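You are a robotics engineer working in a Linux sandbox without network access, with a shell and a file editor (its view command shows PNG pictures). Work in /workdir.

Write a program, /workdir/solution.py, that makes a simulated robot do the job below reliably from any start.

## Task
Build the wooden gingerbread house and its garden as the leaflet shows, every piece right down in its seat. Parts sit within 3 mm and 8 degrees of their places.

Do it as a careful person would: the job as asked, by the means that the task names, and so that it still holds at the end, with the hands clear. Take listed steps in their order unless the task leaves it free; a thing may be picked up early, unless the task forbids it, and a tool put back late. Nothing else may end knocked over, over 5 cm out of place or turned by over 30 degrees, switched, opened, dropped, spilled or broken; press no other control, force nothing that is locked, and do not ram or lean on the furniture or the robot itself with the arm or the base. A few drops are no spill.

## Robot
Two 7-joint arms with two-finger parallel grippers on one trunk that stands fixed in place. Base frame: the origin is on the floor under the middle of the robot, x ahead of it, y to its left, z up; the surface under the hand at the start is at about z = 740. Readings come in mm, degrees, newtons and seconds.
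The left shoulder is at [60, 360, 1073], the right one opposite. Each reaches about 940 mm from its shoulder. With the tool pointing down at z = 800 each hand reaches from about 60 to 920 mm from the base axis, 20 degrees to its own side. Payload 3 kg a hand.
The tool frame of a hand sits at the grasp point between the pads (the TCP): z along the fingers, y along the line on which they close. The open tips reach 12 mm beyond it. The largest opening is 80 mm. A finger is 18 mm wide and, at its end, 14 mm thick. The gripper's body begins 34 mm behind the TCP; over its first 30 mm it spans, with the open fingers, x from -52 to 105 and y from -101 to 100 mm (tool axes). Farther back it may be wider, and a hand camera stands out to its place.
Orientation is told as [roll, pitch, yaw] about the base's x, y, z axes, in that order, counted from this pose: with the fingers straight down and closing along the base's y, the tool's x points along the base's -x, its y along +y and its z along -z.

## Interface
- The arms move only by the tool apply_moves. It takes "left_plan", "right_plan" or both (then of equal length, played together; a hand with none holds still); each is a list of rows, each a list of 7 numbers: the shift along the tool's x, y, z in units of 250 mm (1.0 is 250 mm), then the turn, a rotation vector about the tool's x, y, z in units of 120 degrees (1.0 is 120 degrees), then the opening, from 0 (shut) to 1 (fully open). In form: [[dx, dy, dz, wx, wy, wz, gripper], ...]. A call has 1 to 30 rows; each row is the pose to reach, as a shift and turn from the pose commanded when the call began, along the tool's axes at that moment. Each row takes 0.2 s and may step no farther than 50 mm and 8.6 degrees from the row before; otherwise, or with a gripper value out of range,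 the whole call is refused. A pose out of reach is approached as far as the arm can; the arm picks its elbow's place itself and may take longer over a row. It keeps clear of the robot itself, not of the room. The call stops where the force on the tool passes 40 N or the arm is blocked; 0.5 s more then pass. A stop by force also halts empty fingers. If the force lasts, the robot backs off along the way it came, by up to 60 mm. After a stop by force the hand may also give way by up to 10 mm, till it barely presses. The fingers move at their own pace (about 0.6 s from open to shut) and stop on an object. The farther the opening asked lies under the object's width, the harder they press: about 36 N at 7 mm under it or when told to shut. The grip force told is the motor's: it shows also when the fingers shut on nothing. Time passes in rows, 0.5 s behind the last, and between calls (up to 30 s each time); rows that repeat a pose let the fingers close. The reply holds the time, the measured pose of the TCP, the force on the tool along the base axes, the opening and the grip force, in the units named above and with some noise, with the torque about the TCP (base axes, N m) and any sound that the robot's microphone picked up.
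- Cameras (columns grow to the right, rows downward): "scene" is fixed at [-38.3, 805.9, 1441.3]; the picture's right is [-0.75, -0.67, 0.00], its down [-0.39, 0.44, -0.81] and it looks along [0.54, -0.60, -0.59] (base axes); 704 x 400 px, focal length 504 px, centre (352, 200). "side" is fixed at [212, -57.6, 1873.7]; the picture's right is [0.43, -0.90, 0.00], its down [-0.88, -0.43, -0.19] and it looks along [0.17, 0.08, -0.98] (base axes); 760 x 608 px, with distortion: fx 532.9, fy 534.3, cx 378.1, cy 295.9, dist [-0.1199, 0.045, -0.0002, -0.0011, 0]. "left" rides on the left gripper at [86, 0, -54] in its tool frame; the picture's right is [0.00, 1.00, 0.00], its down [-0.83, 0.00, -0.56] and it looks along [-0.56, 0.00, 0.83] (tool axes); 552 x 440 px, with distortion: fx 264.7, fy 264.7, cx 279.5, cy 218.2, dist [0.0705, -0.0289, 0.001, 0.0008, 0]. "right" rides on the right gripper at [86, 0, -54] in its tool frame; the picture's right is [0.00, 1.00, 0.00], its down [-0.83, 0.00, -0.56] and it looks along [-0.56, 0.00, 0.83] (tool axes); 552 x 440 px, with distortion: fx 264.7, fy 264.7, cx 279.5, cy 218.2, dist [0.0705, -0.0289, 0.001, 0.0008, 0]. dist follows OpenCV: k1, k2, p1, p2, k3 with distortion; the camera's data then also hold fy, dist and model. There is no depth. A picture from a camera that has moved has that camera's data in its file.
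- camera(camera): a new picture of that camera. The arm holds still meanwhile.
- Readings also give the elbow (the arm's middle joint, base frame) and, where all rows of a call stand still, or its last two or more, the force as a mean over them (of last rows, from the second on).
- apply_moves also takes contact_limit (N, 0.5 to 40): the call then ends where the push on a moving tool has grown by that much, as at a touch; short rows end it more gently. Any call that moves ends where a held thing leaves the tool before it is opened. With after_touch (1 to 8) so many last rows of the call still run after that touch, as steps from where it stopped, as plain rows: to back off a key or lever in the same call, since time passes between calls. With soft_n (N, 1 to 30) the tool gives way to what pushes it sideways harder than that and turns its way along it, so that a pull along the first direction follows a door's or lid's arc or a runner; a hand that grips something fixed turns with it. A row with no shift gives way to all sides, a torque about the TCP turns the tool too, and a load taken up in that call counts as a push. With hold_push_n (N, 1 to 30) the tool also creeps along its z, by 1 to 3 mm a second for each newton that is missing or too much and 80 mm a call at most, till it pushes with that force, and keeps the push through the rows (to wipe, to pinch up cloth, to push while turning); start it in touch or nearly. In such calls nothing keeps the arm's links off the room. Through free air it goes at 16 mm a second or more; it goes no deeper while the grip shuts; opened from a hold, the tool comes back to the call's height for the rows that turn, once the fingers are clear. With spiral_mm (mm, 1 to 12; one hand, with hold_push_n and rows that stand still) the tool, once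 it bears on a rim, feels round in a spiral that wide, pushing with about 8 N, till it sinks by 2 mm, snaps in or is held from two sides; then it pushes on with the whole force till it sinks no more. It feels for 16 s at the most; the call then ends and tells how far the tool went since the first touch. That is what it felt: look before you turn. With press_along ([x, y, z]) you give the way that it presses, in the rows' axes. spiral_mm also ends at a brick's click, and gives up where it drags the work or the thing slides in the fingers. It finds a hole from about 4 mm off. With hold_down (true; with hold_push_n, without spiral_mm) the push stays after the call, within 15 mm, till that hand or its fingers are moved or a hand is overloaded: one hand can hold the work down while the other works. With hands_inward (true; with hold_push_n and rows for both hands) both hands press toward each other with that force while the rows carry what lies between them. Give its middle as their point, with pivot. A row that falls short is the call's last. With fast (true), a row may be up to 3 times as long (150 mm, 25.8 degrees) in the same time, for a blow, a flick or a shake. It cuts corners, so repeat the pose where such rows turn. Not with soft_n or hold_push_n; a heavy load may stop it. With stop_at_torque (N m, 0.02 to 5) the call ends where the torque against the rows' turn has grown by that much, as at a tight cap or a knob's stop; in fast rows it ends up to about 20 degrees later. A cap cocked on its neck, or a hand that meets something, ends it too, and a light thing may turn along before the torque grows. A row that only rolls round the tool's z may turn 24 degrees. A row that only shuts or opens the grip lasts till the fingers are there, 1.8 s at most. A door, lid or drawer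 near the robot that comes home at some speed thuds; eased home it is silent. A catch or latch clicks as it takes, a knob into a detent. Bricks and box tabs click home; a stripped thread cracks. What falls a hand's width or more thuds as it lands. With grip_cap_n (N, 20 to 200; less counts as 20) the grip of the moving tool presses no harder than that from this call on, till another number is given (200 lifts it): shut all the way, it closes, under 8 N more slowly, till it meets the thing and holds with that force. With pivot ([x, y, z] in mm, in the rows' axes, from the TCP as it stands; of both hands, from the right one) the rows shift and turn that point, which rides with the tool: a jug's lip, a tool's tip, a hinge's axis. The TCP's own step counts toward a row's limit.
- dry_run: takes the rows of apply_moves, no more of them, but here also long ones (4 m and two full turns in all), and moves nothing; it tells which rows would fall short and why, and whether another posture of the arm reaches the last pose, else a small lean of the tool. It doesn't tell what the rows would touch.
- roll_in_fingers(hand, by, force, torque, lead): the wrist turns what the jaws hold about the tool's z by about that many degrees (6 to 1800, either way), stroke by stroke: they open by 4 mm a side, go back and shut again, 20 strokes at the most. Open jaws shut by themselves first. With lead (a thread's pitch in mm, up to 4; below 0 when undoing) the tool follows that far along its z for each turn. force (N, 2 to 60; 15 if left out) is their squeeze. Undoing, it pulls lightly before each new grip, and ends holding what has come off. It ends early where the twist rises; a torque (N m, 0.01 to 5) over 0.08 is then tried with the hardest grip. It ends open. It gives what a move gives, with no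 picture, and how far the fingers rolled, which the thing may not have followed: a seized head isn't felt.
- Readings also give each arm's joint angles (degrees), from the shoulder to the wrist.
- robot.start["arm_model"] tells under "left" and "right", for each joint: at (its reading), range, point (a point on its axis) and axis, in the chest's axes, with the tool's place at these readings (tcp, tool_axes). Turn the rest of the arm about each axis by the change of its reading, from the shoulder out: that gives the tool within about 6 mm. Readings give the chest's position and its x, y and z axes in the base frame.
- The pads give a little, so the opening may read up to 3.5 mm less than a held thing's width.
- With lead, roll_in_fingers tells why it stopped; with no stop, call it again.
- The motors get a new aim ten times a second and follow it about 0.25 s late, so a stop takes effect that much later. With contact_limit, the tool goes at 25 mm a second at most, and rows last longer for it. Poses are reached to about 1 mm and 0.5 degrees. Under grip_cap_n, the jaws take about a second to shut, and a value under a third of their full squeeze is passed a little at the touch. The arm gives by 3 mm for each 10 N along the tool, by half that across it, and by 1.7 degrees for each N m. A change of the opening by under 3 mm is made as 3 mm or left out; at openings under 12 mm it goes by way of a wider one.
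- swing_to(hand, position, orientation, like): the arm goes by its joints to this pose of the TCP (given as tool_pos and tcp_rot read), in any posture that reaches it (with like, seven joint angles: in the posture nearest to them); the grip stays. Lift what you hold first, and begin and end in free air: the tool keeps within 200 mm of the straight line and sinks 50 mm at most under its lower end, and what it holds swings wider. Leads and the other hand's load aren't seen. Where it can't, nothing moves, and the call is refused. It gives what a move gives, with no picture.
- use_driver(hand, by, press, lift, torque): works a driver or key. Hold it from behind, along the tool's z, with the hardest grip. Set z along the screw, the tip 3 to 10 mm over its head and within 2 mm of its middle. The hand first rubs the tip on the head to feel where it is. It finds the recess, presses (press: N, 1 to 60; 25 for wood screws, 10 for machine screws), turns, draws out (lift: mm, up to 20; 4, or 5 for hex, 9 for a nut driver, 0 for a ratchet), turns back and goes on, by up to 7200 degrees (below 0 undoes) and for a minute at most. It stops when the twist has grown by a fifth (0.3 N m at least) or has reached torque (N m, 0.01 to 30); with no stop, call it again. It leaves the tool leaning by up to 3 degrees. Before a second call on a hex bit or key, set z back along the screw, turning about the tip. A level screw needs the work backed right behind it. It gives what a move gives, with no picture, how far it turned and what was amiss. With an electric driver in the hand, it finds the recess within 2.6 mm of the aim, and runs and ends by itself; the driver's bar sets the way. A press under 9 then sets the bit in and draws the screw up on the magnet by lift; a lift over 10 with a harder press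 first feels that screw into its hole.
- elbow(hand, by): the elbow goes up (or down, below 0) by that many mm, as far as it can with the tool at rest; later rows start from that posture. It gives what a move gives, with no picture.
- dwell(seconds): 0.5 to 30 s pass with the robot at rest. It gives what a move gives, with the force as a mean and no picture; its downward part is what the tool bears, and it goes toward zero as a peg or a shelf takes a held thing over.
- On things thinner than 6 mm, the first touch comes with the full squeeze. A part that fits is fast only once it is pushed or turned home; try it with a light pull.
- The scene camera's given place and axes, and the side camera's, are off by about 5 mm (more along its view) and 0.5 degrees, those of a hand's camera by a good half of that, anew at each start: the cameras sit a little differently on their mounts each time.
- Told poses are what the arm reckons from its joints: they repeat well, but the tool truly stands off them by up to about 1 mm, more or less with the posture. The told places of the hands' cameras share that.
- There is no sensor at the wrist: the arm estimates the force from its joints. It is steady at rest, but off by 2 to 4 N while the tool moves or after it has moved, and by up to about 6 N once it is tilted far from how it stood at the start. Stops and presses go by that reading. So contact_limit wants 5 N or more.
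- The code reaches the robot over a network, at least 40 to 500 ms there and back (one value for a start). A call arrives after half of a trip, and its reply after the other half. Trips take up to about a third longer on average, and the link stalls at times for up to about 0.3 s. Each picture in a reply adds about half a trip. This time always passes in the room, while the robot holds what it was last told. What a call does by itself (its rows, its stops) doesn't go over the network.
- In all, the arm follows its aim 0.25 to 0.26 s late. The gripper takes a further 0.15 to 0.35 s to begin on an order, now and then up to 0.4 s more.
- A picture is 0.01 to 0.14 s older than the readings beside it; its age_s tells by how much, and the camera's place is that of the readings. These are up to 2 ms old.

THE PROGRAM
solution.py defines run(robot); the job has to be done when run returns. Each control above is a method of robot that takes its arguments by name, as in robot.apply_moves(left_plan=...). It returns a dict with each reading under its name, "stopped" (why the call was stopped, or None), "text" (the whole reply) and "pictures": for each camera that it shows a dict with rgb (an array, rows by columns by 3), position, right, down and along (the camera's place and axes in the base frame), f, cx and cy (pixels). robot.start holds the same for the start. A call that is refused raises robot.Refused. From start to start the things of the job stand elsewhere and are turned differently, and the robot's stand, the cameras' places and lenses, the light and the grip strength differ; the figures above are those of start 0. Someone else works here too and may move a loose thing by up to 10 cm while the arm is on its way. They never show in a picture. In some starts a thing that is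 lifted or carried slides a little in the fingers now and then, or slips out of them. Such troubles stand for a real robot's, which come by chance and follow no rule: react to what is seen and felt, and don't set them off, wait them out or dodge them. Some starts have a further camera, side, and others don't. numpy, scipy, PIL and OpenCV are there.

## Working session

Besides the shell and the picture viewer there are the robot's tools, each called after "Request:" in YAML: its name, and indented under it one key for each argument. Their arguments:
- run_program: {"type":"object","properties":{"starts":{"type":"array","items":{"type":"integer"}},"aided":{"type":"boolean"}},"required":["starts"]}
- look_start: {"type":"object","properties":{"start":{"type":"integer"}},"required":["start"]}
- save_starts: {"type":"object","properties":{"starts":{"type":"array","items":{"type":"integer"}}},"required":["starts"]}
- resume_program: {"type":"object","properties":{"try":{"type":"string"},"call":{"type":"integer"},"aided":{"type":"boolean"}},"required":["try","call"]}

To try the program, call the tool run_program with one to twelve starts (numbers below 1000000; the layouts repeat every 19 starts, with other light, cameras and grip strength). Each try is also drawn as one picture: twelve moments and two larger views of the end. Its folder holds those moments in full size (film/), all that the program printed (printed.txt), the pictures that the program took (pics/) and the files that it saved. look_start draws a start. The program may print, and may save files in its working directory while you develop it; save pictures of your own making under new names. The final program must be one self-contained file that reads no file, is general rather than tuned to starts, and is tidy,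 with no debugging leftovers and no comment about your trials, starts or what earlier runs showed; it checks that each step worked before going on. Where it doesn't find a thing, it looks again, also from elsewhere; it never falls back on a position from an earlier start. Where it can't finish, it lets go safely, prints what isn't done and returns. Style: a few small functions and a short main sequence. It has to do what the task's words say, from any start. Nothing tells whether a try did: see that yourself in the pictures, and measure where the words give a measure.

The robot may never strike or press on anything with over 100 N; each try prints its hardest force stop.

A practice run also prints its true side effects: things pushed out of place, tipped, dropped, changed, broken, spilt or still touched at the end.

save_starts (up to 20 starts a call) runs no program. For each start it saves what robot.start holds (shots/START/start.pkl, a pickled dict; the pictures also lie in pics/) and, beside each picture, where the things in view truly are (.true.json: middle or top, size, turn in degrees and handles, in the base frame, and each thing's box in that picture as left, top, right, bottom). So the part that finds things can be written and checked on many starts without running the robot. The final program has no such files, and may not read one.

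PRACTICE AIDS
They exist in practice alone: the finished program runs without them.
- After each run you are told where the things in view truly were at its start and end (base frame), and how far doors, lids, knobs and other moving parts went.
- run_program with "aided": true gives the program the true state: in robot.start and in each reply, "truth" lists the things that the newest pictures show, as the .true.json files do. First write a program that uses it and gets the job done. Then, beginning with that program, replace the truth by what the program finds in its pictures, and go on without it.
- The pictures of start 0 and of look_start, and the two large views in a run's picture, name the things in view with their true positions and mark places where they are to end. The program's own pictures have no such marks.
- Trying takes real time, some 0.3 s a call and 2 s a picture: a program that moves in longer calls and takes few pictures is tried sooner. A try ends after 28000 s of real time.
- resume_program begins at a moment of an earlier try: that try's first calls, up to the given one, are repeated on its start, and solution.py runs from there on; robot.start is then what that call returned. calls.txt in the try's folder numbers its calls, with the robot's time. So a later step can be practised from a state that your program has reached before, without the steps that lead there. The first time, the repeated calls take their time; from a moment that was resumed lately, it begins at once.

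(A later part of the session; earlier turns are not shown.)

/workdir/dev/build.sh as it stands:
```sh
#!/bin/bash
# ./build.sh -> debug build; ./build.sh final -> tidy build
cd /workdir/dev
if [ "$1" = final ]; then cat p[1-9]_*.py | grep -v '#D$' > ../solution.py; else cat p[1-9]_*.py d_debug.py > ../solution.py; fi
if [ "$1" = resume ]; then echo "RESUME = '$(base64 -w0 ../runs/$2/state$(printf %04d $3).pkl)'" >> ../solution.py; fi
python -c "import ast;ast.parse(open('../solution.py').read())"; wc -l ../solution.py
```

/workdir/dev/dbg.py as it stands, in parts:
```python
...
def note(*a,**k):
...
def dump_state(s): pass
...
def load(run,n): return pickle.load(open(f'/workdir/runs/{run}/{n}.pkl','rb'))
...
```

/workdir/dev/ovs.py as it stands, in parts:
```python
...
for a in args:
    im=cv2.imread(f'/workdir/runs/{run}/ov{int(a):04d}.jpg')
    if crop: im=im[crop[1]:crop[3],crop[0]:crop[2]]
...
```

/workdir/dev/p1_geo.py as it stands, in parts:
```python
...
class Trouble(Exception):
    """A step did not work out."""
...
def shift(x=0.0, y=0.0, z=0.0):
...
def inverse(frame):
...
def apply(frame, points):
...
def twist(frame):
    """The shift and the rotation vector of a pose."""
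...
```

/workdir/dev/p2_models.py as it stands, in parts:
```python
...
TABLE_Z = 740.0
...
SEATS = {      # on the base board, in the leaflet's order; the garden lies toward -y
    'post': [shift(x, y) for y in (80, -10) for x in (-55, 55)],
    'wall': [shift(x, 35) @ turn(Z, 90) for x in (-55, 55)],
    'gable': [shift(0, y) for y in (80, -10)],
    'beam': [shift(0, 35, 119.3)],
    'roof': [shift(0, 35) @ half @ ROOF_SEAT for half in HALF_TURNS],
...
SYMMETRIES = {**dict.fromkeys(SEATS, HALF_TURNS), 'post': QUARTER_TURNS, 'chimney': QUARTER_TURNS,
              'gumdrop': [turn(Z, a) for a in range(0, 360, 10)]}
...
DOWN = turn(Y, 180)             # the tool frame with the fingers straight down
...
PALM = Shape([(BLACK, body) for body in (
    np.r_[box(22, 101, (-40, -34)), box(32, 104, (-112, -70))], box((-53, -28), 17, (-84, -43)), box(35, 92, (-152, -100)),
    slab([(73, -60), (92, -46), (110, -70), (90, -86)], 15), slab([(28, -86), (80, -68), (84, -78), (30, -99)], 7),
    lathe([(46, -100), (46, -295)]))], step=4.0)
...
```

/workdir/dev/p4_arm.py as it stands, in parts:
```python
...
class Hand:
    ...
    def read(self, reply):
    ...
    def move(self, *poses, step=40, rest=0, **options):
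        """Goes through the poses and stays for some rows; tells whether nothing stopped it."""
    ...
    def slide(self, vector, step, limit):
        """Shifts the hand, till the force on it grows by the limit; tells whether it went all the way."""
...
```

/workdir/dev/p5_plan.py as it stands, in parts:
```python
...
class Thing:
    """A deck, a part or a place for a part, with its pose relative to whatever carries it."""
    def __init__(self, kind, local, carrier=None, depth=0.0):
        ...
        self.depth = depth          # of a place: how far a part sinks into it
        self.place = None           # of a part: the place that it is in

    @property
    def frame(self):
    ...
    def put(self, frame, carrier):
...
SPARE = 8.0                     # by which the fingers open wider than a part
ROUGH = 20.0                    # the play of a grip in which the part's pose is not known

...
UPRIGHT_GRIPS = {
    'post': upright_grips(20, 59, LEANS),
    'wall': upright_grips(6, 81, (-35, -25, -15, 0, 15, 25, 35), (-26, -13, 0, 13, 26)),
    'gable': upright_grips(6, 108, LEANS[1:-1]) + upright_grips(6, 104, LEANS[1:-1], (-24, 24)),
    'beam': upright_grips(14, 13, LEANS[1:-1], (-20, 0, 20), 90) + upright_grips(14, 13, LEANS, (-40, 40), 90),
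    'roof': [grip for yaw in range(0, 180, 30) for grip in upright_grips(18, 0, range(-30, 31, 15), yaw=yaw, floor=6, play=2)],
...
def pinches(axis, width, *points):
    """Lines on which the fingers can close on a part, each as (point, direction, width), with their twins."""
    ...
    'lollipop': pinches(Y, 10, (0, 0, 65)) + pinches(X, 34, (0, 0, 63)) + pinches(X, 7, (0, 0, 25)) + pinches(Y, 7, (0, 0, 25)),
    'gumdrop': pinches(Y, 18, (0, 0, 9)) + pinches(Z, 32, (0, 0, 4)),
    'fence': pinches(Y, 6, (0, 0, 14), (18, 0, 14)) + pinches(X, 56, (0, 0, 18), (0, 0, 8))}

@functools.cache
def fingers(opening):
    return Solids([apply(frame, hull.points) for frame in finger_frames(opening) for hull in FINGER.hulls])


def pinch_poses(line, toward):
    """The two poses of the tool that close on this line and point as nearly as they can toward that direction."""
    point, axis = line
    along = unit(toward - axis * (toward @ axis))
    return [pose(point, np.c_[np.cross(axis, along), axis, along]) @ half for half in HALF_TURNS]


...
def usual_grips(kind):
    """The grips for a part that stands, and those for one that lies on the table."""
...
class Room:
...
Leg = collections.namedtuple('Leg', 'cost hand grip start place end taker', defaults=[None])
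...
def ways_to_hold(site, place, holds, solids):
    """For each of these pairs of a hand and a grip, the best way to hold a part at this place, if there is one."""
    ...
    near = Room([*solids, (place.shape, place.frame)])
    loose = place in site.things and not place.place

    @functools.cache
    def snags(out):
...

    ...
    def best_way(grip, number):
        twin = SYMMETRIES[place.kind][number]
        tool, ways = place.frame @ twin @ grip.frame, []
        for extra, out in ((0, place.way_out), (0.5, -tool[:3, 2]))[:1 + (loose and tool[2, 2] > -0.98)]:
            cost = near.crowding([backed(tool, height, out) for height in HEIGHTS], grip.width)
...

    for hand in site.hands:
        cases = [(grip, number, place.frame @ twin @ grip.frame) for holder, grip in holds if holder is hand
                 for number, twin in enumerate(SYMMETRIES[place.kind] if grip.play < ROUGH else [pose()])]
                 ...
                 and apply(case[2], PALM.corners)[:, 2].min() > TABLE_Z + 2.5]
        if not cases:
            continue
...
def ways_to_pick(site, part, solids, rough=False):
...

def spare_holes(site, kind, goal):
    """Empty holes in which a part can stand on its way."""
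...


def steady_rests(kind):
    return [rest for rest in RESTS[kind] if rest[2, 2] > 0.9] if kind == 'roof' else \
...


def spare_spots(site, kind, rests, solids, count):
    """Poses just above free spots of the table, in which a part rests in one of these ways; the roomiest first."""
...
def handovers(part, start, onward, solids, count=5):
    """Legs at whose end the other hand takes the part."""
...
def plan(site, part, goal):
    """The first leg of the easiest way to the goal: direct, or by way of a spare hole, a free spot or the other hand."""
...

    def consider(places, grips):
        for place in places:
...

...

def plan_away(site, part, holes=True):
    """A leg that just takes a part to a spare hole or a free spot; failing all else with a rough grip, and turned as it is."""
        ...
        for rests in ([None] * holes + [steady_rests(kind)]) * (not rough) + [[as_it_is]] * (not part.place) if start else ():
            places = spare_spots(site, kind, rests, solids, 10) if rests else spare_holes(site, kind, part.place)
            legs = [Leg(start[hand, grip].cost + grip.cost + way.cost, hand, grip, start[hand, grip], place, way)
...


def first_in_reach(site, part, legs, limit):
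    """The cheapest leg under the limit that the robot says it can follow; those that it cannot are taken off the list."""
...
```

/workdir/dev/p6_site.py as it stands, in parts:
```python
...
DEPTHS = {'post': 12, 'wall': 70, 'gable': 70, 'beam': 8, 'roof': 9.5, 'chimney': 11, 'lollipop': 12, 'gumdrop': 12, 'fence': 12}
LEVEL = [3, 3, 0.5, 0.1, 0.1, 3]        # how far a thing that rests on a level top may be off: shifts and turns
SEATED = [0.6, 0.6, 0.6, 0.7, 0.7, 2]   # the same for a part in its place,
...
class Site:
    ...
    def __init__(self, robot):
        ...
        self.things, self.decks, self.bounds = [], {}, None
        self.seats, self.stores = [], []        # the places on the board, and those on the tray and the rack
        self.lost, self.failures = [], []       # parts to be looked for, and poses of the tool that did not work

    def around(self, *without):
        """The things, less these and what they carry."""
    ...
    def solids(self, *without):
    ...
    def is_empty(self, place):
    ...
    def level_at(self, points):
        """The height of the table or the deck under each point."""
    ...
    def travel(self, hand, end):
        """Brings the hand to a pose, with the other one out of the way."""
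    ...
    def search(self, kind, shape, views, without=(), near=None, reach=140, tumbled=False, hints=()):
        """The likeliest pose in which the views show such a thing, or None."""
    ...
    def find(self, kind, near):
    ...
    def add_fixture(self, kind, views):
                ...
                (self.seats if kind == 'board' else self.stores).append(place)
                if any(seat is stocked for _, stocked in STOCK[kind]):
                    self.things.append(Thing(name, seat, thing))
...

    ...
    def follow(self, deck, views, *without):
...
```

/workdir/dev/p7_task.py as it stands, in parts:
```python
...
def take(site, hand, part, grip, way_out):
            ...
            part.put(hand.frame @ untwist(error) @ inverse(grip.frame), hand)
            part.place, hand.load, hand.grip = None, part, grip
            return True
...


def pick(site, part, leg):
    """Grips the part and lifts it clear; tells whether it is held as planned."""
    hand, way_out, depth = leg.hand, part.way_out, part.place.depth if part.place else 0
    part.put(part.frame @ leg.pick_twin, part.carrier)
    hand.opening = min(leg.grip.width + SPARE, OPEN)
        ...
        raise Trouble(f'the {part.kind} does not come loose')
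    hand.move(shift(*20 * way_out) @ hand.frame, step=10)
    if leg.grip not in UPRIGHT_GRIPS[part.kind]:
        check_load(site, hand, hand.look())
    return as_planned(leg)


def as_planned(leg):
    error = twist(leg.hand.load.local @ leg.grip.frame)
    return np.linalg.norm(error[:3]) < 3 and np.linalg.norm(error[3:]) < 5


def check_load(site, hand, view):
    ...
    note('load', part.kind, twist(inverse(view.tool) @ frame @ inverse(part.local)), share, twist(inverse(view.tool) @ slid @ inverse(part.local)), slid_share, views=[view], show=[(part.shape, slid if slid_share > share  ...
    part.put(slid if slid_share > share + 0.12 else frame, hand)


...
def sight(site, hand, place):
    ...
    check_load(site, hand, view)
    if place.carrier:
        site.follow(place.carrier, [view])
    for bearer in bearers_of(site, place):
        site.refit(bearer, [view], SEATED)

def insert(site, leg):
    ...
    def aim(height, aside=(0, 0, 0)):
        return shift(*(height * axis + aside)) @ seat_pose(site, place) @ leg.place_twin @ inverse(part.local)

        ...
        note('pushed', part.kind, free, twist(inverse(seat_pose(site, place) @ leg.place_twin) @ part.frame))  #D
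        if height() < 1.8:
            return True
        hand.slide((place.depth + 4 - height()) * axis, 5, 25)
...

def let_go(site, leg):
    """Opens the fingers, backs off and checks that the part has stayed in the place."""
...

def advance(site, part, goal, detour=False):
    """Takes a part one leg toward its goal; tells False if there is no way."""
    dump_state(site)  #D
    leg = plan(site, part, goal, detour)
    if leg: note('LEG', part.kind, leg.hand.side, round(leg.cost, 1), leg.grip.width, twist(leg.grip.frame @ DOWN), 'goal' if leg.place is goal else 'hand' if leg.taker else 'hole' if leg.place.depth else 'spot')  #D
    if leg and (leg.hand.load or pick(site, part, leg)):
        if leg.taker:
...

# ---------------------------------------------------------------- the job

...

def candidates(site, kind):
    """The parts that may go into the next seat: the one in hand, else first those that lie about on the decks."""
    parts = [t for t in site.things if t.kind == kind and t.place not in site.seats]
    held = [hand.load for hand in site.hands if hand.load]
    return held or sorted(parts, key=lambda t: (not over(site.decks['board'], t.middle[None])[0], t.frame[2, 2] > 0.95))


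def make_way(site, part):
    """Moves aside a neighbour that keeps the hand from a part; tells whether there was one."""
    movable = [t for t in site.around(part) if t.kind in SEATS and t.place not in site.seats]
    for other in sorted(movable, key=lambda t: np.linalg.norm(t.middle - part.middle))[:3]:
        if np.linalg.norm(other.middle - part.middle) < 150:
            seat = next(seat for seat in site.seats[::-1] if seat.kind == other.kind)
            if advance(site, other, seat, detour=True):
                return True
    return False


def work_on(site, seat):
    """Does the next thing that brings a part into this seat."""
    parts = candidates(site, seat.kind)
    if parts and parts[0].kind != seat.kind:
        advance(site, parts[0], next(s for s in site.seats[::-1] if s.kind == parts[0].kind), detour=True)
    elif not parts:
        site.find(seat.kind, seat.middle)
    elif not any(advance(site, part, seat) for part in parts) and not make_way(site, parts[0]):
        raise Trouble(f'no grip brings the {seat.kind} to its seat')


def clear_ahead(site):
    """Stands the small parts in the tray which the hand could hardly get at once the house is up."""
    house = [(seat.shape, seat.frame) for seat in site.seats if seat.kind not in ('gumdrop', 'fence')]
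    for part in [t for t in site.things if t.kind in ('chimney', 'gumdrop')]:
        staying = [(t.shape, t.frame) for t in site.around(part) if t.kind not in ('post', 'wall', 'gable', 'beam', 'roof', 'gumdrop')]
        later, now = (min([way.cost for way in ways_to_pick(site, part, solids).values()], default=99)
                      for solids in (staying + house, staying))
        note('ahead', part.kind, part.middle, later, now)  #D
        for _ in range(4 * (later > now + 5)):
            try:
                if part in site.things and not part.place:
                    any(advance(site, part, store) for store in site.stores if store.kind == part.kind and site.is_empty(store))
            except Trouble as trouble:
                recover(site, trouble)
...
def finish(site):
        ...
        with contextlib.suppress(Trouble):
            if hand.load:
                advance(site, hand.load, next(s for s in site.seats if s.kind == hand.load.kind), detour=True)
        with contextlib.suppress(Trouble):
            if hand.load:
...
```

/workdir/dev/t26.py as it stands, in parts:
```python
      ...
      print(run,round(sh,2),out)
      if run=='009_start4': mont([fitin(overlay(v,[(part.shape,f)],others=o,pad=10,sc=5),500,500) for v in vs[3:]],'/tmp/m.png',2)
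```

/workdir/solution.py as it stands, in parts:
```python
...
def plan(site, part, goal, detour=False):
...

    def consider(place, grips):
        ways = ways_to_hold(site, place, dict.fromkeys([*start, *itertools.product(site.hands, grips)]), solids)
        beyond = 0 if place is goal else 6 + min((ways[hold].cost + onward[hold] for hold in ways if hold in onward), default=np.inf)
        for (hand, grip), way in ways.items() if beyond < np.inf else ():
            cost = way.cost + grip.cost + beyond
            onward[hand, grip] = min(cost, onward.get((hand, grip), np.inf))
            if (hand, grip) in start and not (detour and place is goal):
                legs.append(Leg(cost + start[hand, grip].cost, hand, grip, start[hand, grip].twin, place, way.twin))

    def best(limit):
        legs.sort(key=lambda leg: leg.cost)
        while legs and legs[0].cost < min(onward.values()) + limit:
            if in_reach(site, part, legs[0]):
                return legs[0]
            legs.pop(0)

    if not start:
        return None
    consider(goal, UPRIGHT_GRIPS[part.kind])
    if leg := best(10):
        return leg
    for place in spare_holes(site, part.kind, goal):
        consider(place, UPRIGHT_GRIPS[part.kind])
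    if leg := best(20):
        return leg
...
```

```bash
cd /workdir/dev; python - <<'E'
s=open('p5_plan.py').read()
s=s.replace("""'gumdrop': pinches(Y, 18, (0, 0, 9)) +""","""'gumdrop': pinches(Y, 18, (0, 0, 7), (0, 0, 12)) + pinches(Y, 8, (0, 0, -10)) +""")
s=s.replace("""        self.place = None           # of a part: the place that it is in
""","""        self.place = None           # of a part: the place that it is in
        self.urgent = False         # of a part: others have been taken down to get at it
""")
s=s.replace("""ROUGH = 20.0 ""","""SHORT = 3.0                     # by which a part may be let fall into a spare hole
ROUGH = 20.0 """)
s=s.replace("""    loose = place in site.things and not place.place
""","""    loose = place in site.things and not place.place
    frames = shift(z=SHORT * (place in site.stores)) @ place.frame @ np.array(SYMMETRIES[place.kind])
""")
s=s.replace("""        twin = SYMMETRIES[place.kind][number]
        tool, ways = place.frame @ twin @ grip.frame, []
""","""        twin, tool, ways = SYMMETRIES[place.kind][number], frames[number] @ grip.frame, []
""")
a=s.index("    for hand in site.hands:\n        cases = [(grip, number"); b=s.index("        if not cases:")
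s=s[:a]+'''    @functools.cache
    def above_ground(grip):
        tools = frames[:1 if grip.play == ROUGH else None] @ grip.frame
        corners = np.r_[PALM.corners[:-48], fingers(grip.width + SPARE).corners] @ tools[:, :3, :3].transpose(0, 2, 1) + tools[:, None, :3, 3]
        heights = corners[..., 2] - site.level_at(corners.reshape(-1, 3)).reshape(len(tools), -1)
        free = (heights.min(1) > 0.7) & (tools[:, 2, 2] < 0.1) & (tools[:, 2, 3] - 207 * tools[:, 2, 2] > TABLE_Z + 110)
        return [(grip, number, tools[number]) for number in np.flatnonzero(free)]

    for hand in site.hands:
        cases = [case for holder, grip in holds if holder is hand for case in above_ground(grip)]
'''+s[b:]
a=s.index("def spare_holes"); b=s.index("def steady_rests")
s=s[:a]+'''def spare_holes(site, kind):
    return [place for place in site.stores if place.kind == kind and site.is_empty(place)]


'''+s[b:]
a=s.index("    def consider(places, grips)"); b=s.index("def plan_away")
s=s[:a]+'''    def consider(place, grips):
        ways = ways_to_hold(site, place, {*start, *onward, *itertools.product(site.hands, grips)}, solids)
        beyond = 0 if place is goal else 6 + min((ways[hold].cost + onward[hold] for hold in ways if hold in onward), default=np.inf)
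        for (hand, grip), way in ways.items() if beyond < np.inf else ():
            cost = way.cost + grip.cost + beyond
            onward[hand, grip] = min(cost, onward.get((hand, grip), np.inf))
            if (hand, grip) in start:
                legs.append(Leg(cost + start[hand, grip].cost, hand, grip, start[hand, grip], place, way))

    holes = [place for place in spare_holes(site, kind) if place is not goal]
    for places, grips, margin in (([goal], UPRIGHT_GRIPS[kind], 10), (holes, UPRIGHT_GRIPS[kind], 22), ([goal, *holes[:2]], usual_grips(kind), 22)):
        for place in places if start else ():
            consider(place, grips)
        if not onward:
            return None
        if leg := first_in_reach(site, part, legs, min(onward.values()) + margin):
            return leg
    for place in spare_spots(site, kind, steady_rests(kind), solids, 24):
        if len({leg.place for leg in legs if not leg.place.depth}) < 4:
            consider(place, [])
    return first_in_reach(site, part, legs + handovers(part, start, onward, solids), np.inf)


'''+s[b:]
s=s.replace("spare_holes(site, kind, part.place)","spare_holes(site, kind)")
open('p5_plan.py','w').write(s)

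s=open('p6_site.py').read()
s=s.replace("""                if any(seat is stocked""","""                if name in STAND_INS and (kind, name) != ('board', 'chimney'):
                    self.stores.append(Thing(STAND_INS[name], seat, thing, DEPTHS[STAND_INS[name]]))
                if any(seat is stocked""")
s=s.replace("LEVEL = [3, 3","STAND_INS = {'lollipop': 'chimney', 'chimney': 'lollipop'}      # parts with the same peg\nLEVEL = [3, 3")
s=s.replace("""        self.seats, self.stores = [], []        # the places on the board, and those on the tray and the rack""","""        self.seats, self.stores = [], []        # the places where parts belong, and those where they can stand meanwhile""")
open('p6_site.py','w').write(s)

s=open('p7_task.py').read()
s=s.replace("leg.place_twin","leg.end.twin").replace("leg.pick_twin","leg.start.twin")
s=s.replace("hand, way_out, depth = leg.hand, part.way_out,","hand, way_out, depth = leg.hand, leg.start.out,")
s=s.replace("part.place, hand.load, hand.grip = None, part, grip","part.place, part.urgent, hand.load, hand.grip = None, False, part, grip")
s=s.replace("""    hand.move(shift(*20 * way_out) @ hand.frame, step=10)
    if leg.grip not in UPRIGHT_GRIPS[part.kind]:
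""","""    hand.move(shift(*(20 if depth else 45) * way_out) @ hand.frame, step=10)
    if leg.grip.play < ROUGH and leg.grip not in UPRIGHT_GRIPS[part.kind]:
""")
s=s.replace("""    return np.linalg.norm(error[:3]) < 3 and np.linalg.norm(error[3:]) < 5
""","""    return np.linalg.norm(error[:3]) < 3 and np.linalg.norm(error[3:]) < 5 and leg.hand.grip.play == leg.grip.play
""")
s=s.replace("""    part.put(slid if slid_share > share + 0.12 else frame, hand)
""","""    if max(share, slid_share) < 0.25:
        hand.grip = dataclasses.replace(hand.grip, play=ROUGH)
    else:
        part.put(slid if slid_share > share + 0.12 else frame, hand)
""")
s=s.replace("""    if place.carrier:
        site.follow(place.carrier, [view])
""","""    site.follow(place.carrier, [view])
""")
s=s.replace("""        if height() < 1.8:
""","""        if height() < 1.8 + SHORT * (place in site.stores):
""")
s=s.replace("""def let_go(site, leg):""",'''def lay_down(site, leg):
    """Lowers the held part onto a free spot till it touches."""
    site.travel(leg.hand, shift(z=40) @ leg.place.frame @ leg.end.twin @ inverse(leg.hand.load.local))
    if leg.hand.slide((0, 0, -34), 4, 10):
        leg.hand.slide((0, 0, -10), 1.5, 7)


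def let_go(site, leg):''')
a=s.index("def advance("); b=s.index("# ---------------------------------------------------------------- the job")
s=s[:a]+'''def carry_out(site, part, leg):
    """Takes a part along a leg, as far as things stay as they were planned."""
    note('LEG', part.kind, leg.hand.side, round(leg.cost, 1), leg.grip.width, leg.grip.play, twist(leg.grip.frame @ DOWN), 'goal' if leg.place in site.seats else 'hand' if leg.taker else 'hole' if leg.place.depth else 'spot')  #D
    if not leg.hand.load and not pick(site, part, leg):
        return
    if leg.taker:
        hand_over(site, leg)
    elif not leg.place.depth:
        lay_down(site, leg)
        let_go(site, leg)
    elif insert(site, leg):
        let_go(site, leg)


'''+s[b:]
a=s.index("def candidates("); b=s.index("def clear_ahead")
s=s[:a]+'''def candidates(site, kind):
    """The parts to be moved next: the one in hand, else any that lie in the way, else those of this kind."""
    parts = [t for t in site.things if t.kind in SEATS and t.place not in site.seats]
    held = [t for t in parts if t.carrier in site.hands]
    strays = [t for t in parts if t.urgent or not t.place and over(site.decks['board'], apply(t.frame, t.shape.cloud)).any()]
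    return held or strays or sorted((t for t in parts if t.kind == kind), key=lambda t: t.frame[2, 2] > 0.95)


def obstacles(site, part):
    """The parts that keep the hand from this one and can be taken away next; the house comes down in reverse order."""
    def freed_by(gone):
        return any(ways_to_pick(site, part, site.solids(part, *gone), rough) for rough in (False, True))

    others = sorted((t for t in site.around(part) if t.kind in SEATS), key=lambda t: np.linalg.norm(t.middle - part.middle))
    seated = [t for t in others if t.place in site.seats]
    movable = [t for t in others if t not in seated and np.linalg.norm(t.middle - part.middle) < 200]
    if freed_by(movable):
        return sorted(movable[:4], key=lambda t: not freed_by([t]))
    part.urgent = freed_by(others)
    last = max((t.kind for t in seated), key=list(SEATS).index, default=None)
    return [t for t in seated if t.kind == last and part.urgent]


def next_leg(site, seat, parts):
    """The part to move, and how: toward the seat if possible, else to a better place, else something that is in its way."""
    for part in parts:
        if part.kind == seat.kind and (leg := plan(site, part, seat)):
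            return part, leg
    for part in parts:
        if not part.place and (leg := plan_away(site, part, holes=part.kind != seat.kind)):
            return part, leg
    for part in obstacles(site, parts[0]):
        if leg := plan_away(site, part):
            return part, leg
    raise Trouble(f'no grip brings the {parts[0].kind} any further')


def work_on(site, seat):
    """Does the next thing that brings a part into this seat."""
    dump_state(site)  #D
    if parts := candidates(site, seat.kind):
        carry_out(site, *next_leg(site, seat, parts))
    else:
        site.find(seat.kind, seat.middle)


'''+s[b:]
s=s.replace("""                    any(advance(site, part, store) for store in site.stores if store.kind == part.kind and site.is_empty(store))
""","""                    dump_state(site)  #D
                    stores = [store for store in spare_holes(site, part.kind) if store.carrier is site.decks['tray']]
                    carry_out(site, *next_leg(site, stores[0], [part]))
""")
s=s.replace("""            if hand.load:
                advance(site, hand.load, next(s for s in site.seats if s.kind == hand.load.kind), detour=True)
""","""            if hand.load and (leg := plan_away(site, hand.load)):
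                carry_out(site, hand.load, leg)
""")
open('p7_task.py','w').write(s)
E
export OMP_NUM_THREADS=1; python - <<'E'
from dbg import *
print(PALM.corners[-50:-46])
E
(timeout 400 python t29.py 0 8 gumdrop > /tmp/a.txt 2>&1 &  timeout 400 python t29.py 0 8 fence wall > /tmp/b.txt 2>&1; wait); cat /tmp/a.txt /tmp/b.txt
```

```text
[[  30.     -7.    -99.  ]
 [  30.      7.    -99.  ]
 [  46.      0.   -100.  ]
 [  44.43   11.91 -100.  ]]
gumdrop 0 [193.  71.   9.] 0.0 97 r13w18/28 13
gumdrop 1 [ -1. -72.   9.] 0.0 17 l34w8/-139>H>r15w18/28>o>l10w18/40 24
gumdrop 2 [220. -68.   9.] 0.0 30 l18w8/75>H>r3w18/28 18
gumdrop 3 [143.  -6.  -9.] 0.0 0 AWAY:Rr10w31/90>_>l20w18/41>o>l3w18/20 19
gumdrop 4 [ 50. -85.   9.] 0.0 36 r22w8/-145>H>l3w18/28 19
gumdrop 5 [-25. -89.   9.] 0.0 0 AWAY:Rr4w25/-90>_>r20w18/41>o>r3w18/20 26
gumdrop 6 [ 232. -187.   -9.] 0.0 4 l33w18/-105>_>l26w18/41>o>l10w18/40 21
gumdrop 7 [  68. -101.    9.] 0.0 50 l18w8/75>H>r3w18/-40 18
fence 0 [248. -55.   3.] 0.0 56 l12w56/-62 4
fence 1 [-118. -105.    3.] 0.0 0 AWAY:Rl8w51/90>_>l12w56/-62 14
fence 2 [381. -86.   3.] 0.0 40 r14w56/-62 4
fence 3 [300. -33.   3.] 0.0 32 r21w56/45>o>r3w56/-25 4
fence 4 [120.   1.   3.] 0.0 0 AWAY:Rr12w55/-60>_>r13w56/-62 13
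fence 5 [ 80. -64.   3.] 0.0 0 AWAY:Rr13w48/45>_>r12w56/-62 11
fence 6 [  53. -204.  -15.] 0.0 44 l12w56/45 3
fence 7 [432. -37.   3.] 0.0 32 r19w56/45 4
wall 0 [108.  31.   3.] 0.0 3 l18w79/-130>H>r0w6/0 9
wall 1 [ 38. -89.   3.] 0.0 9 r16w79/90>H>l0w6/0 7
wall 2 [113.  42.   3.] 0.0 43 r21w79/60>o>l6w6/35 6
wall 3 [-129.  -83.    3.] 0.0 70 l15w79/-120>H>r0w6/0 11
wall 4 [-106.  -61.    3.] 0.0 9 l23w79/35>o>l6w6/-35 7
wall 5 [  6. 268.   3.] 0.0 32 l22w79/50>o>l6w6/-35 6
wall 6 [  3. -62.   3.] 0.0 2 l20w79/90>H>r0w6/0 8
wall 7 [90. 32.  3.] 0.0 0 AWAY:Rr10w55/90>_>l16w79/105>H>r0w6/0 14
```

```bash
cd /workdir/dev; sed -i 's/PALM.corners\[:-48\]/PALM.corners/' p5_plan.py; ./build.sh; cat > lg.sh <<'E'
#!/bin/bash
# condensed log: lg.sh RUN [from_line_pattern]
grep -v -E ' (refit|follow|load|poised|mount|ahead) ' /workdir/runs/$1/log.txt | sed -E 's/array\(//g; s/\]\)/]/g; s/  +/ /g; s/\[ /[/g; s/\. / /g; s/\.,/,/g' | awk '{ if ($4=="search") { s=$0; n=$NF; print substr(s,1,125), n } else print substr($0,1,150) }'
E
cat > brief.py <<'E'
import sys,re
# one line per leg
for run in sys.argv[1:]:
    print('==',run); cur=''
    for l in open(f'/workdir/runs/{run}/log.txt'):
        w=l.split()
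        if len(w)<4: continue
        k=w[3]
        if k=='LEG':
            print(cur) if cur else 0
            cur=f"{w[1]} {w[4]} {w[5][0]} c{w[6]} w{w[7]} {'R ' if w[8]=='20.0' else ''}{w[-1]}:"
        elif k=='gripped': cur+=f' g{w[5]}'
        elif k=='pushed': cur+=' P' if w[5]=='True' else ' x'
        elif k=='left': cur+=f' ok{w[5]}'
        elif k=='TROUBLE': cur+=f' !!{w[1]} '+' '.join(w[4:])
        elif k=='search' and cur: m=re.search(r'\[\(array\((\[.*?\])\), (\S+), (\S+?)\)',l); cur+=f" S({w[4]} {re.sub(r'[ .]','',m[1])} z{m[2]} {m[3]} {w[-1]})"
        elif k in('stop','sound'): cur+=f" [{w[1]} {' '.join(w[4:])[:70]}]"
        elif k=='END' or 'Error' in l or k=='Traceback': print(cur); cur=''; print(l.strip())
    if cur: print(cur)
E
chmod +x lg.sh
```

```text
1981 ../solution.py
```

Request:
run_program:
  starts: [3,4,5]

```text
start 3: the program ran to its end; ended at 1042 s after 676 calls; force stops 0; side effects: none; picture: runs/011_start3/film.png
truly, at the start (base frame, mm): snowy base board middle [628.0, -70.0, 749.0], turned -90.0 degrees; grooved corner post middle [662.0, -276.0, 787.0], turned -90.0 degrees; grooved corner post middle [662.0, -336.0, 787.0], turned -90.0 degrees; grooved corner post middle [663.0, -396.0, 787.0], turned -90.0 degrees; grooved corner post middle [663.0, -456.0, 787.0], turned -90.0 degrees; window wall middle [598.0, 261.0, 788.0], turned -104.0 degrees; window wall middle [647.0, 249.0, 788.0], turned -104.0 degrees; door gable middle [695.0, 237.0, 809.0], turned -104.0 degrees; door gable middle [744.0, 225.0, 809.0], turned -104.0 degrees; white ridge beam middle [455.0, -23.0, 753.0], turned 158.0 degrees; roof panel middle [490.0, 138.0, 756.0], turned -2.0 degrees; roof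 panel middle [472.0, 301.0, 756.0], turned 108.0 degrees; red chimney middle [747.0, -522.0, 751.0], turned 55.0 degrees; wooden lollipop middle [732.0, -316.0, 791.0], turned -90.0 degrees; wooden lollipop middle [733.0, -416.0, 791.0], turned -90.0 degrees; wooden gumdrop middle [621.0, -229.0, 756.0], turned -62.0 degrees
truly, at the end (base frame, mm): snowy base board middle [628.0, -70.0, 749.0], turned -90.0 degrees; grooved corner post middle [708.0, -15.0, 787.0], turned 179.0 degrees; grooved corner post middle [708.0, -125.0, 787.0], turned -90.0 degrees; grooved corner post middle [618.0, -14.0, 787.0], turned -90.0 degrees; grooved corner post middle [618.0, -124.0, 787.0], turned -180.0 degrees; window wall middle [663.0, -15.0, 801.0], turned 0.0 degrees; window wall middle [663.0, -124.0, 801.0], turned 0.0 degrees; door gable middle [708.0, -70.0, 822.0], turned -90.0 degrees; door gable middle [618.0, -70.0, 822.0], turned -90.0 degrees; white ridge beam middle [664.0, -70.0, 883.0], turned 90.0 degrees; roof panel middle [664.0, -20.0, 868.0], turned -90.0 degrees; roof panel middle [662.0, -119.0, 868.0], turned -90.0 degrees; red chimney middle [664.0, -70.0, 908.0], turned 180.0 degrees; wooden lollipop middle [583.0, 36.0, 791.0], turned -90.0 degrees; wooden lollipop middle [583.0, -174.0, 791.0], turned -90.0 degrees; wooden gumdrop middle [522.0, -277.0, 762.0], turned 144.0 degrees
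Trying again: no grip brings the gumdrop any further.
Trying again: no grip brings the gumdrop any further.
Trying again: no grip brings the gumdrop any further.
Not done. Still to be seated: gumdrop, gumdrop, fence, fence.

start 4: the program ran to its end; ended at 1501 s after 993 calls; force stops 0; side effects: none; picture: runs/011_start4/film.png
truly, at the start (base frame, mm): snowy base board middle [643.0, 85.0, 749.0], turned -88.0 degrees; grooved corner post middle [672.0, -112.0, 787.0], turned -96.0 degrees; grooved corner post middle [666.0, -172.0, 787.0], turned -96.0 degrees; grooved corner post middle [660.0, -232.0, 787.0], turned -96.0 degrees; grooved corner post middle [654.0, -292.0, 787.0], turned -96.0 degrees; window wall middle [628.0, 369.0, 788.0], turned -87.0 degrees; window wall middle [678.0, 372.0, 788.0], turned -87.0 degrees; door gable middle [728.0, 374.0, 809.0], turned -87.0 degrees; door gable middle [778.0, 377.0, 809.0], turned -87.0 degrees; white ridge beam middle [477.0, 116.0, 753.0], turned -161.0 degrees; roof panel middle [485.0, 338.0, 756.0], turned -15.0 degrees; roof panel middle [508.0, 482.0, 756.0], turned 70.0 degrees; red chimney middle [548.0, -375.0, 763.0], turned 111.0 degrees; wooden lollipop middle [738.0, -159.0, 791.0], turned -96.0 degrees; wooden lollipop middle [728.0, -259.0, 791.0], turned -96.0 degrees; wooden gumdrop middle [628.0, -401.0, 756.0], turned -104.0 degrees
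truly, at the end (base frame, mm): snowy base board middle [643.0, 85.0, 749.0], turned -88.0 degrees; grooved corner post middle [721.0, 142.0, 787.0], turned -88.0 degrees; grooved corner post middle [725.0, 32.0, 787.0], turned -179.0 degrees; grooved corner post middle [631.0, 140.0, 787.0], turned -88.0 degrees; grooved corner post middle [635.0, 30.0, 787.0], turned -88.0 degrees; window wall middle [677.0, 141.0, 801.0], turned 2.0 degrees; window wall middle [680.0, 31.0, 801.0], turned -178.0 degrees; door gable middle [723.0, 88.0, 822.0], turned -88.0 degrees; door gable middle [633.0, 85.0, 822.0], turned -88.0 degrees; white ridge beam middle [679.0, 86.0, 883.0], turned 92.0 degrees; roof panel middle [677.0, 136.0, 868.0], turned -88.0 degrees; roof panel middle [679.0, 37.0, 868.0], turned 92.0 degrees; red chimney middle [679.0, 87.0, 908.0], turned 92.0 degrees; wooden lollipop middle [595.0, 187.0, 791.0], turned 92.0 degrees; wooden lollipop middle [602.0, -22.0, 791.0], turned -88.0 degrees; wooden gumdrop middle [561.0, 55.0, 762.0], turned -9.0 degrees
Trying again: the right hand was stopped on its way.
Trying again: the gumdrop slipped out of the fingers.
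Trying again: the gumdrop slipped out of the fingers.
Trying again: the fence did not stay in its place.
The house and its garden are built.

start 5: the program ran to its end; ended at 2029 s after 1564 calls; force stops 0; side effects: none; picture: runs/011_start5/film.png
truly, at the start (base frame, mm): snowy base board middle [525.0, 136.0, 749.0], turned 12.0 degrees; grooved corner post middle [478.0, -63.0, 787.0], turned -88.0 degrees; grooved corner post middle [479.0, -123.0, 787.0], turned -88.0 degrees; grooved corner post middle [481.0, -183.0, 787.0], turned -88.0 degrees; grooved corner post middle [483.0, -243.0, 787.0], turned -88.0 degrees; window wall middle [489.0, 409.0, 788.0], turned -98.0 degrees; window wall middle [538.0, 402.0, 788.0], turned -98.0 degrees; door gable middle [587.0, 394.0, 809.0], turned -98.0 degrees; door gable middle [637.0, 387.0, 809.0], turned -98.0 degrees; white ridge beam middle [285.0, 155.0, 753.0], turned 174.0 degrees; roof panel middle [313.0, 303.0, 756.0], turned 0.0 degrees; roof panel middle [442.0, 617.0, 756.0], turned -39.0 degrees; red chimney middle [448.0, -367.0, 763.0], turned 35.0 degrees; wooden lollipop middle [549.0, -101.0, 791.0], turned -88.0 degrees; wooden lollipop middle [552.0, -201.0, 791.0], turned -88.0 degrees; wooden gumdrop middle [617.0, -79.0, 756.0], turned -1.0 degrees
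truly, at the end (base frame, mm): snowy base board middle [526.0, 134.0, 749.0], turned 11.0 degrees; grooved corner post middle [457.0, 203.0, 787.0], turned -169.0 degrees; grooved corner post middle [565.0, 224.0, 787.0], turned -170.0 degrees; grooved corner post middle [474.0, 114.0, 787.0], turned -79.0 degrees; grooved corner post middle [591.0, 87.0, 768.0], turned -170.0 degrees; window wall middle [466.0, 159.0, 801.0], turned -79.0 degrees; window wall middle [582.0, 168.0, 797.0], turned -113.0 degrees; door gable middle [510.0, 213.0, 822.0], turned 11.0 degrees; door gable middle [585.0, 391.0, 816.0], turned -98.0 degrees; white ridge beam middle [285.0, 155.0, 753.0], turned 174.0 degrees; roof panel middle [313.0, 303.0, 756.0], turned 0.0 degrees; roof panel middle [442.0, 617.0, 756.0], turned -39.0 degrees; red chimney middle [448.0, -367.0, 763.0], turned 35.0 degrees; wooden lollipop middle [549.0, -101.0, 791.0], turned -88.0 degrees; wooden lollipop middle [552.0, -201.0, 791.0], turned -88.0 degrees; wooden gumdrop middle [617.0, -79.0, 756.0], turned -1.0 degrees
Trying again: the wall does not go in.
Trying again: the gable does not go in.
Trying again: the gable does not go in.
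Trying again: the gable does not go in.
Trying again: the gable does not go in.
Trying again: the gable does not go in.
Trying again: the gable does not go in.
Trying again: the gable does not go in.
Trying again: the gable does not go in.
Trying again: the gable does not go in.
Trying again: the gable does not go in.
Trying again: the gable does not go in.
Trying again: the gable does not go in.
Trying again: the gable does not go in.
Not done. Still to be seated: gable, beam, roof, roof, chimney, lollipop, lollipop, gumdrop, gumdrop, gumdrop, gumdrop, fence, fence.
```

```bash
cd /workdir/dev; python brief.py 011_start3 | tail -22;  python brief.py 011_start4; python brief.py 011_start5 | head -12
```

```text
== 011_start3
c47 post r c0.0 w20 goal: g19.6 P ok0.86
c76 post r c0.0 w20 goal: g20.0 P ok0.84
c105 post r c0.0 w20 goal: g19.6 x P ok0.88
c140 post r c0.0 w20 goal: g19.6 P ok0.84
c173 wall l c6.2 w6 goal: g5.5 P ok0.86
c204 wall l c6.2 w6 goal: g5.5 P ok0.84
c231 gable l c0.0 w6 goal: g5.5 P ok0.83
c259 gable l c0.0 w6 goal: g5.5 P ok0.84
c285 beam l c0.0 w14 goal: g13.7 P ok0.93
c311 roof r c2.8 w18 goal: g16.6 P ok0.94
c343 roof l c2.7 w18 goal: g16.6 P ok0.93
c374 chimney r c9.4 w24 goal: g23.7
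c392 chimney r c3.9 w24 goal:
c396 chimney r c4.9 w24 goal: x x x P ok0.69
c437 lollipop r c0.5 w10 goal: g9.6 P ok0.82
c464 lollipop r c0.2 w10 goal: g9.6 P ok0.82
c496 gumdrop r c18.0 w18 hole: g16.6 P ok0.8
c530 gumdrop l c9.0 w18 goal: g17.0 x x x x x x x P ok0.79
c615 gumdrop r c14.6 w18 hole: g17.0 P ok0.74
c640 gumdrop r c13.5 w18 goal: g16.6 P ok0.75 !!c671 no grip brings the gumdrop any further !!c672 no grip brings the gumdrop any further !!c673 no grip brings the gumdrop any further
1042s c676 p126 END cpu 238.58 wall 1118.87 rss 351
== 011_start4
c46 post l c0.0 w20 goal: g19.7 P ok0.82
c76 post r c0.0 w20 goal: g19.7 P ok0.86
c102 post r c0.0 w20 goal: g19.7 P ok0.88
c128 post r c0.0 w20 goal: g19.7 P ok0.88
c158 wall l c6.3 w6 goal: g5.4 P ok0.78
c189 wall l c6.2 w6 goal: g5.4 P ok0.69
c222 gable l c0.0 w6 goal: g5.7 P ok0.8
c250 gable l c0.0 w6 goal: g5.7 P ok0.86
c278 beam l c0.0 w14 goal: g13.8 x P ok0.93
c314 roof l c2.7 w18 goal: g16.7 P ok0.84
c342 roof l c2.7 w18 goal: g16.7 P ok0.88
c373 chimney r c0.0 w24 goal: g23.5 P ok0.68
c397 lollipop r c3.2 w10 goal: g9.5 [c413 apply_moves right hand out of reach, approached as far as the arm can:] !!c413 the right hand was stopped on its way
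c414 lollipop r c3.1 w10 goal: P ok0.64
c430 lollipop r c0.2 w10 goal: g9.5 P ok0.86
c456 gumdrop r c26.7 w8 hand: g6.8 [c474 dry_run left hand would fall short: row 7 (row 7: the arm is stretched]
c475 gumdrop r c24.3 w8 hand: g16.5
c498 gumdrop l c14.2 w18 hole: P ok0.58
c516 gumdrop r c10.0 w18 goal: g16.7 x P ok0.75
c554 gumdrop r c11.5 w18 goal: g16.7 x x x P ok0.66
c607 gumdrop r c2.1 w18 goal: g16.7 [c624 apply_moves stopped in row 13 (right hand): the held thing left the to] [c624 ['heard: thud']] !!c624 the gumdrop slipped out of the fingers S(gumdrop [658,-138,767] z-0.0 0.95 #211) S(gumdrop [657,-138,767] z-0.0 0.91 #212)
c650 gumdrop r c19.2 w18 hole: g16.2 x P ok0.82
c691 gumdrop l c4.2 w18 goal: g16.7 x x x x x x x P ok0.8
c769 gumdrop l c3.9 w18 goal: g16.5
c783 gumdrop l c1.7 w18 goal: [c788 apply_moves stopped in row 1 (left hand): the held thing left the tool] !!c788 the gumdrop slipped out of the fingers S(gumdrop [561,55,761] z1.0 1.02 #264) S(gumdrop [561,55,761] z1.0 1.02 #265)
c801 fence r c7.7 w56 goal: g55.6 x x x x x x P ok0.89
c882 fence l c4.8 w56 goal: g55.4 x x x x x x P ok0.75 !!c954 the fence did not stay in its place S(fence [559,-6,768] z1.0 0.46 #316) S(fence [559,-6,768] z1.0 0.46 #317)
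1501s c993 p198 END cpu 345.85 wall 1551.2 rss 588
== 011_start5
c48 post l c0.0 w20 goal: g19.6 P ok0.82
c79 post l c0.0 w20 goal: g19.6 P ok0.8
c105 post l c0.0 w20 goal: g19.6 P ok0.86
c128 post l c0.0 w20 goal: g19.6 P ok0.8
c156 wall l c6.2 w6 goal: g5.2 P ok0.83
c184 wall l c6.2 w6 goal: g5.2
c204 wall l c1.6 w6 goal: x x x x x x x x !!c268 the wall does not go in
c270 wall l c1.6 w6 goal: P ok0.56
c288 gable l c0.0 w6 goal: g5.6 x x x x x x x x !!c364 the gable does not go in
c365 gable l c0.0 w6 goal: x x x x x x x P ok0.76
c435 gable l c0.0 w6 goal: g5.6 P P P P P P P P !!c523 the gable does not go in
```

```bash
cd /workdir/dev; cat > seg.sh <<'E'
#!/bin/bash
awk -v a=$2 -v b=$3 '{c=substr($2,2)+0; if (c>=a && c<=b) print}' /workdir/runs/$1/log.txt | sed -E 's/array\(//g; s/\]\)/]/g; s/  +/ /g; s/\[ /[/g; s/ \]/]/g; s/\. / /g; s/\.,/,/g; s/^[0-9]+s //; s/ p[0-9]+ / /' | grep -v -E "${4:-zzzz}" | cut -c1-${5:-170}
E
chmod +x seg.sh; ./seg.sh 011_start4 691 769 follow; ./seg.sh 011_start4 801 882 'follow|load'
```

```text
c691 LEG gumdrop left 4.2 18 0.25 [0 0 15.96 0 -20 0.] goal 
c695 refit gumdrop [-0.25 -0.02 0.17 0.11 -0.1 0.03] 0.76 #225
c697 refit gumdrop [0.42 0.03 -0.28 -0.05 0.03 -0.08] 0.84 #227
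c705 gripped gumdrop 16.7 [-0.08 0.01 0.04 0.19 -0.08 -0.17] 
c709 load gumdrop [0.01 -0.03 0.03 -0.01 -0.02 0.01] 0.56 [-0.01 0.05 -0.99 -0.07 2.12 0.03] 0.76 #228
c711 load gumdrop [-0.14 -0.05 0.11 0.05 -0.11 -0.02] 0.63 [-1.3 -0.02 1.26 0.04 0.18 -0.02] 0.72 #230
c712 poised gumdrop [0.03 -0.32 15.32 0.33 -0.21 0.04] 
c713 pushed gumdrop False [-0.07 -0.06 11.92 0.33 -0.21 0.04] 
c716 load gumdrop [-0.07 -0.01 0.07 0.05 -0.01 -0.02] 0.63 [-1.12 0 1.1 0.03 0.52 -0.01] 0.72 #232
c721 poised gumdrop [0.03 -0.43 15.11 0.27 0.2 -0.43] 
c722 pushed gumdrop False [-0.03 -0.3 12.51 0.27 0.2 -0.43] 
c725 load gumdrop [-0.18 -0.02 0.03 0.01 -0.07 -0.] 0.72 [-1.1 0 0.91 0.02 0.39 -0.01] 0.7 #234
c727 poised gumdrop [1.06 0.15 15 0.1 -0.23 -0.23] 
c728 pushed gumdrop False [1.26 0.39 12.1 0.1 -0.23 -0.23] 
c731 load gumdrop [-0.05 -0.01 0.06 0.03 0.02 -0.01] 0.7 [-0.87 0 0.86 0.03 0.48 -0.01] 0.72 #236
c736 poised gumdrop [-0.26 -0.09 15.03 -0.07 -0.04 -0.25] 
c737 pushed gumdrop False [-0.31 0.04 11.93 -0.07 -0.04 -0.25] 
c740 load gumdrop [-0.1 0.01 0.05 0.02 0.02 -0.01] 0.72 [-0.92 0 0.84 0.01 0.61 -0.] 0.73 #238
c743 poised gumdrop [0.03 0.89 14.8 -0.1 0.01 -0.26] 
c744 pushed gumdrop False [-0.16 0.97 12.1 -0.1 0.01 -0.26] 
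c747 load gumdrop [-0.03 -0.01 0.06 0.02 -0.01 -0.01] 0.71 [-0.75 -0.01 0.77 0.01 0.42 -0.] 0.71 #240
c751 poised gumdrop [-0.12 -0.96 14.78 0.42 0.07 0.28] 
c752 pushed gumdrop False [-0.13 -1.29 11.88 0.33 0.07 0.24] 
c755 load gumdrop [-0.07 -0.01 0.05 0.02 0.07 -0.01] 0.72 [-0.85 -0.02 0.78 0.02 0.78 -0.01] 0.72 #242
c756 poised gumdrop [2 0.11 15.43 -0.22 0.08 0.2] 
c757 pushed gumdrop False [1.76 0.1 12.13 -0.22 0.18 0.2] 
c760 load gumdrop [-0.13 0.01 0.11 0.02 -0.01 -0.01] 0.7 [-0.6 0.01 0.54 0.01 0.25 -0.] 0.7 #244
c762 poised gumdrop [-2.39 -0.03 15.25 0.31 -0.13 -0.01] 
c764 pushed gumdrop True [-1.78 0.4 -0.35 0.31 -0.13 -0.11] 
c768 refit gumdrop [-0.02 0.39 -1.65 -0.11 -0.01 0.01] 0.8 #247
c768 left gumdrop 0.8 [-0.02 0.39 -1.65 -0.11 -0.01 0.01] 
c769 LEG gumdrop left 3.9 18 0.25 [0 0 15.96 0 -20 0.] goal 
c801 LEG fence right 7.7 56 0.25 [0 0 18 -31.3 31.3 85.99] goal 
c804 refit fence [0.22 -0.05 -0.06 0.04 -0.34 -0.42] 0.82 #267
c806 refit fence [0.01 0.49 -0.14 0.86 0.05 -0.08] 0.81 #269
c814 gripped fence 55.6 [-0.22 0.23 0.11 -0.14 0.05 0.26] 
c826 poised fence [-0.97 -0.34 15.5 -0.01 -0.22 -0.31] 
c827 pushed fence False [0.48 0.24 11.9 0.09 -0.3 -0.15] 
c834 poised fence [0.12 0.28 15.39 -0.12 0.06 0.25] 
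c835 pushed fence False [0.74 1.05 11.29 -0.12 0.06 0.25] 
c843 poised fence [0.59 0.7 15.29 -0.05 0.07 0.12] 
c844 pushed fence False [0.5 0.6 11.89 -0.05 0.07 0.12] 
c850 poised fence [0.02 -0.7 15.08 -0.01 0.2 -0.06] 
c851 pushed fence False [0.14 -0.91 12.38 -0.01 0.12 -0.] 
c859 poised fence [-1.69 -0.26 15.36 0.38 -0.06 -0.04] 
c860 pushed fence False [-1.13 0.39 12.26 0.27 0.17 0.07] 
c867 poised fence [0.89 0.08 14.89 -0.26 0.06 -0.] 
c868 pushed fence False [1 0.28 11.99 -0.26 0.06 -0.] 
c873 poised fence [0.11 2.33 15.03 -0.2 -0.08 0.01] 
c875 pushed fence True [0.1 1.28 -0.27 -0.2 -0.08 -0.09] 
c879 refit fence [-0.4 0.93 -0.45 0.12 0.26 0.22] 0.89 #287
c879 left fence 0.89 [-0.4 0.93 -0.45 0.12 0.26 0.22] 
c882 LEG fence left 4.8 56 0.25 [0 0 18 -19.61 19.61 88.44] goal 
```

```bash
cd /workdir/dev; ./seg.sh 011_start4 705 769 'load|poised|pushed' | head -12; cat > ov2.py <<'E'
import sys,cv2,numpy as np
# ov2.py RUN x0,y0,x1,y1 scale N...
run=sys.argv[1]; crop=list(map(int,sys.argv[2].split(','))); sc=float(sys.argv[3]); ims=[]
for a in sys.argv[4:]:
    im=cv2.imread(f'/workdir/runs/{run}/ov{int(a):04d}.jpg')[crop[1]:crop[3],crop[0]:crop[2]]
    im=cv2.resize(im,None,fx=sc,fy=sc,interpolation=cv2.INTER_CUBIC); cv2.putText(im,a,(5,25),0,.8,(0,255,255),2); ims.append(im)
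c=max(1,min(len(ims),1400//ims[0].shape[1]))
while len(ims)%c: ims.append(ims[0]*0)
cv2.imwrite('/tmp/m.png',np.vstack([np.hstack(ims[k:k+c]) for k in range(0,len(ims),c)]))
E
python ov2.py 011_start4 300,180,800,620 1.35 228 229 238 239
```

```text
c705 gripped gumdrop 16.7 [-0.08 0.01 0.04 0.19 -0.08 -0.17] 
c709 follow board [-0.07 0.93 -0.85 0.15 -0.08 0.13] 0.59 #229
c711 follow board [0.23 0.63 0.44 -0.16 -0.06 0.33] 0.66 #231
c716 follow board [-0.03 -0.09 0.38 0.01 -0.01 -0.07] 0.65 #233
c725 follow board [-0.03 -0.03 -0.41 0.01 -0.05 -0.1] 0.65 #235
c731 follow board [0.07 -0.03 0.12 -0.01 0.06 0.01] 0.64 #237
c740 follow board [0.01 0.03 -0.17 -0.01 -0.02 0.02] 0.65 #239
c747 follow board [-0.16 -0.08 0.16 0 -0.05 -0.05] 0.65 #241
c755 follow board [-0.1 0.23 0.03 -0 0.03 0.04] 0.66 #243
c760 follow board [0.22 -0.25 -0.06 0.07 -0.03 -0.04] 0.64 #245
c768 follow board [0.07 -0.18 -0.42 0.05 0.1 0.04] 0.63 #246
c768 refit gumdrop [-0.02 0.39 -1.65 -0.11 -0.01 0.01] 0.8 #247
```

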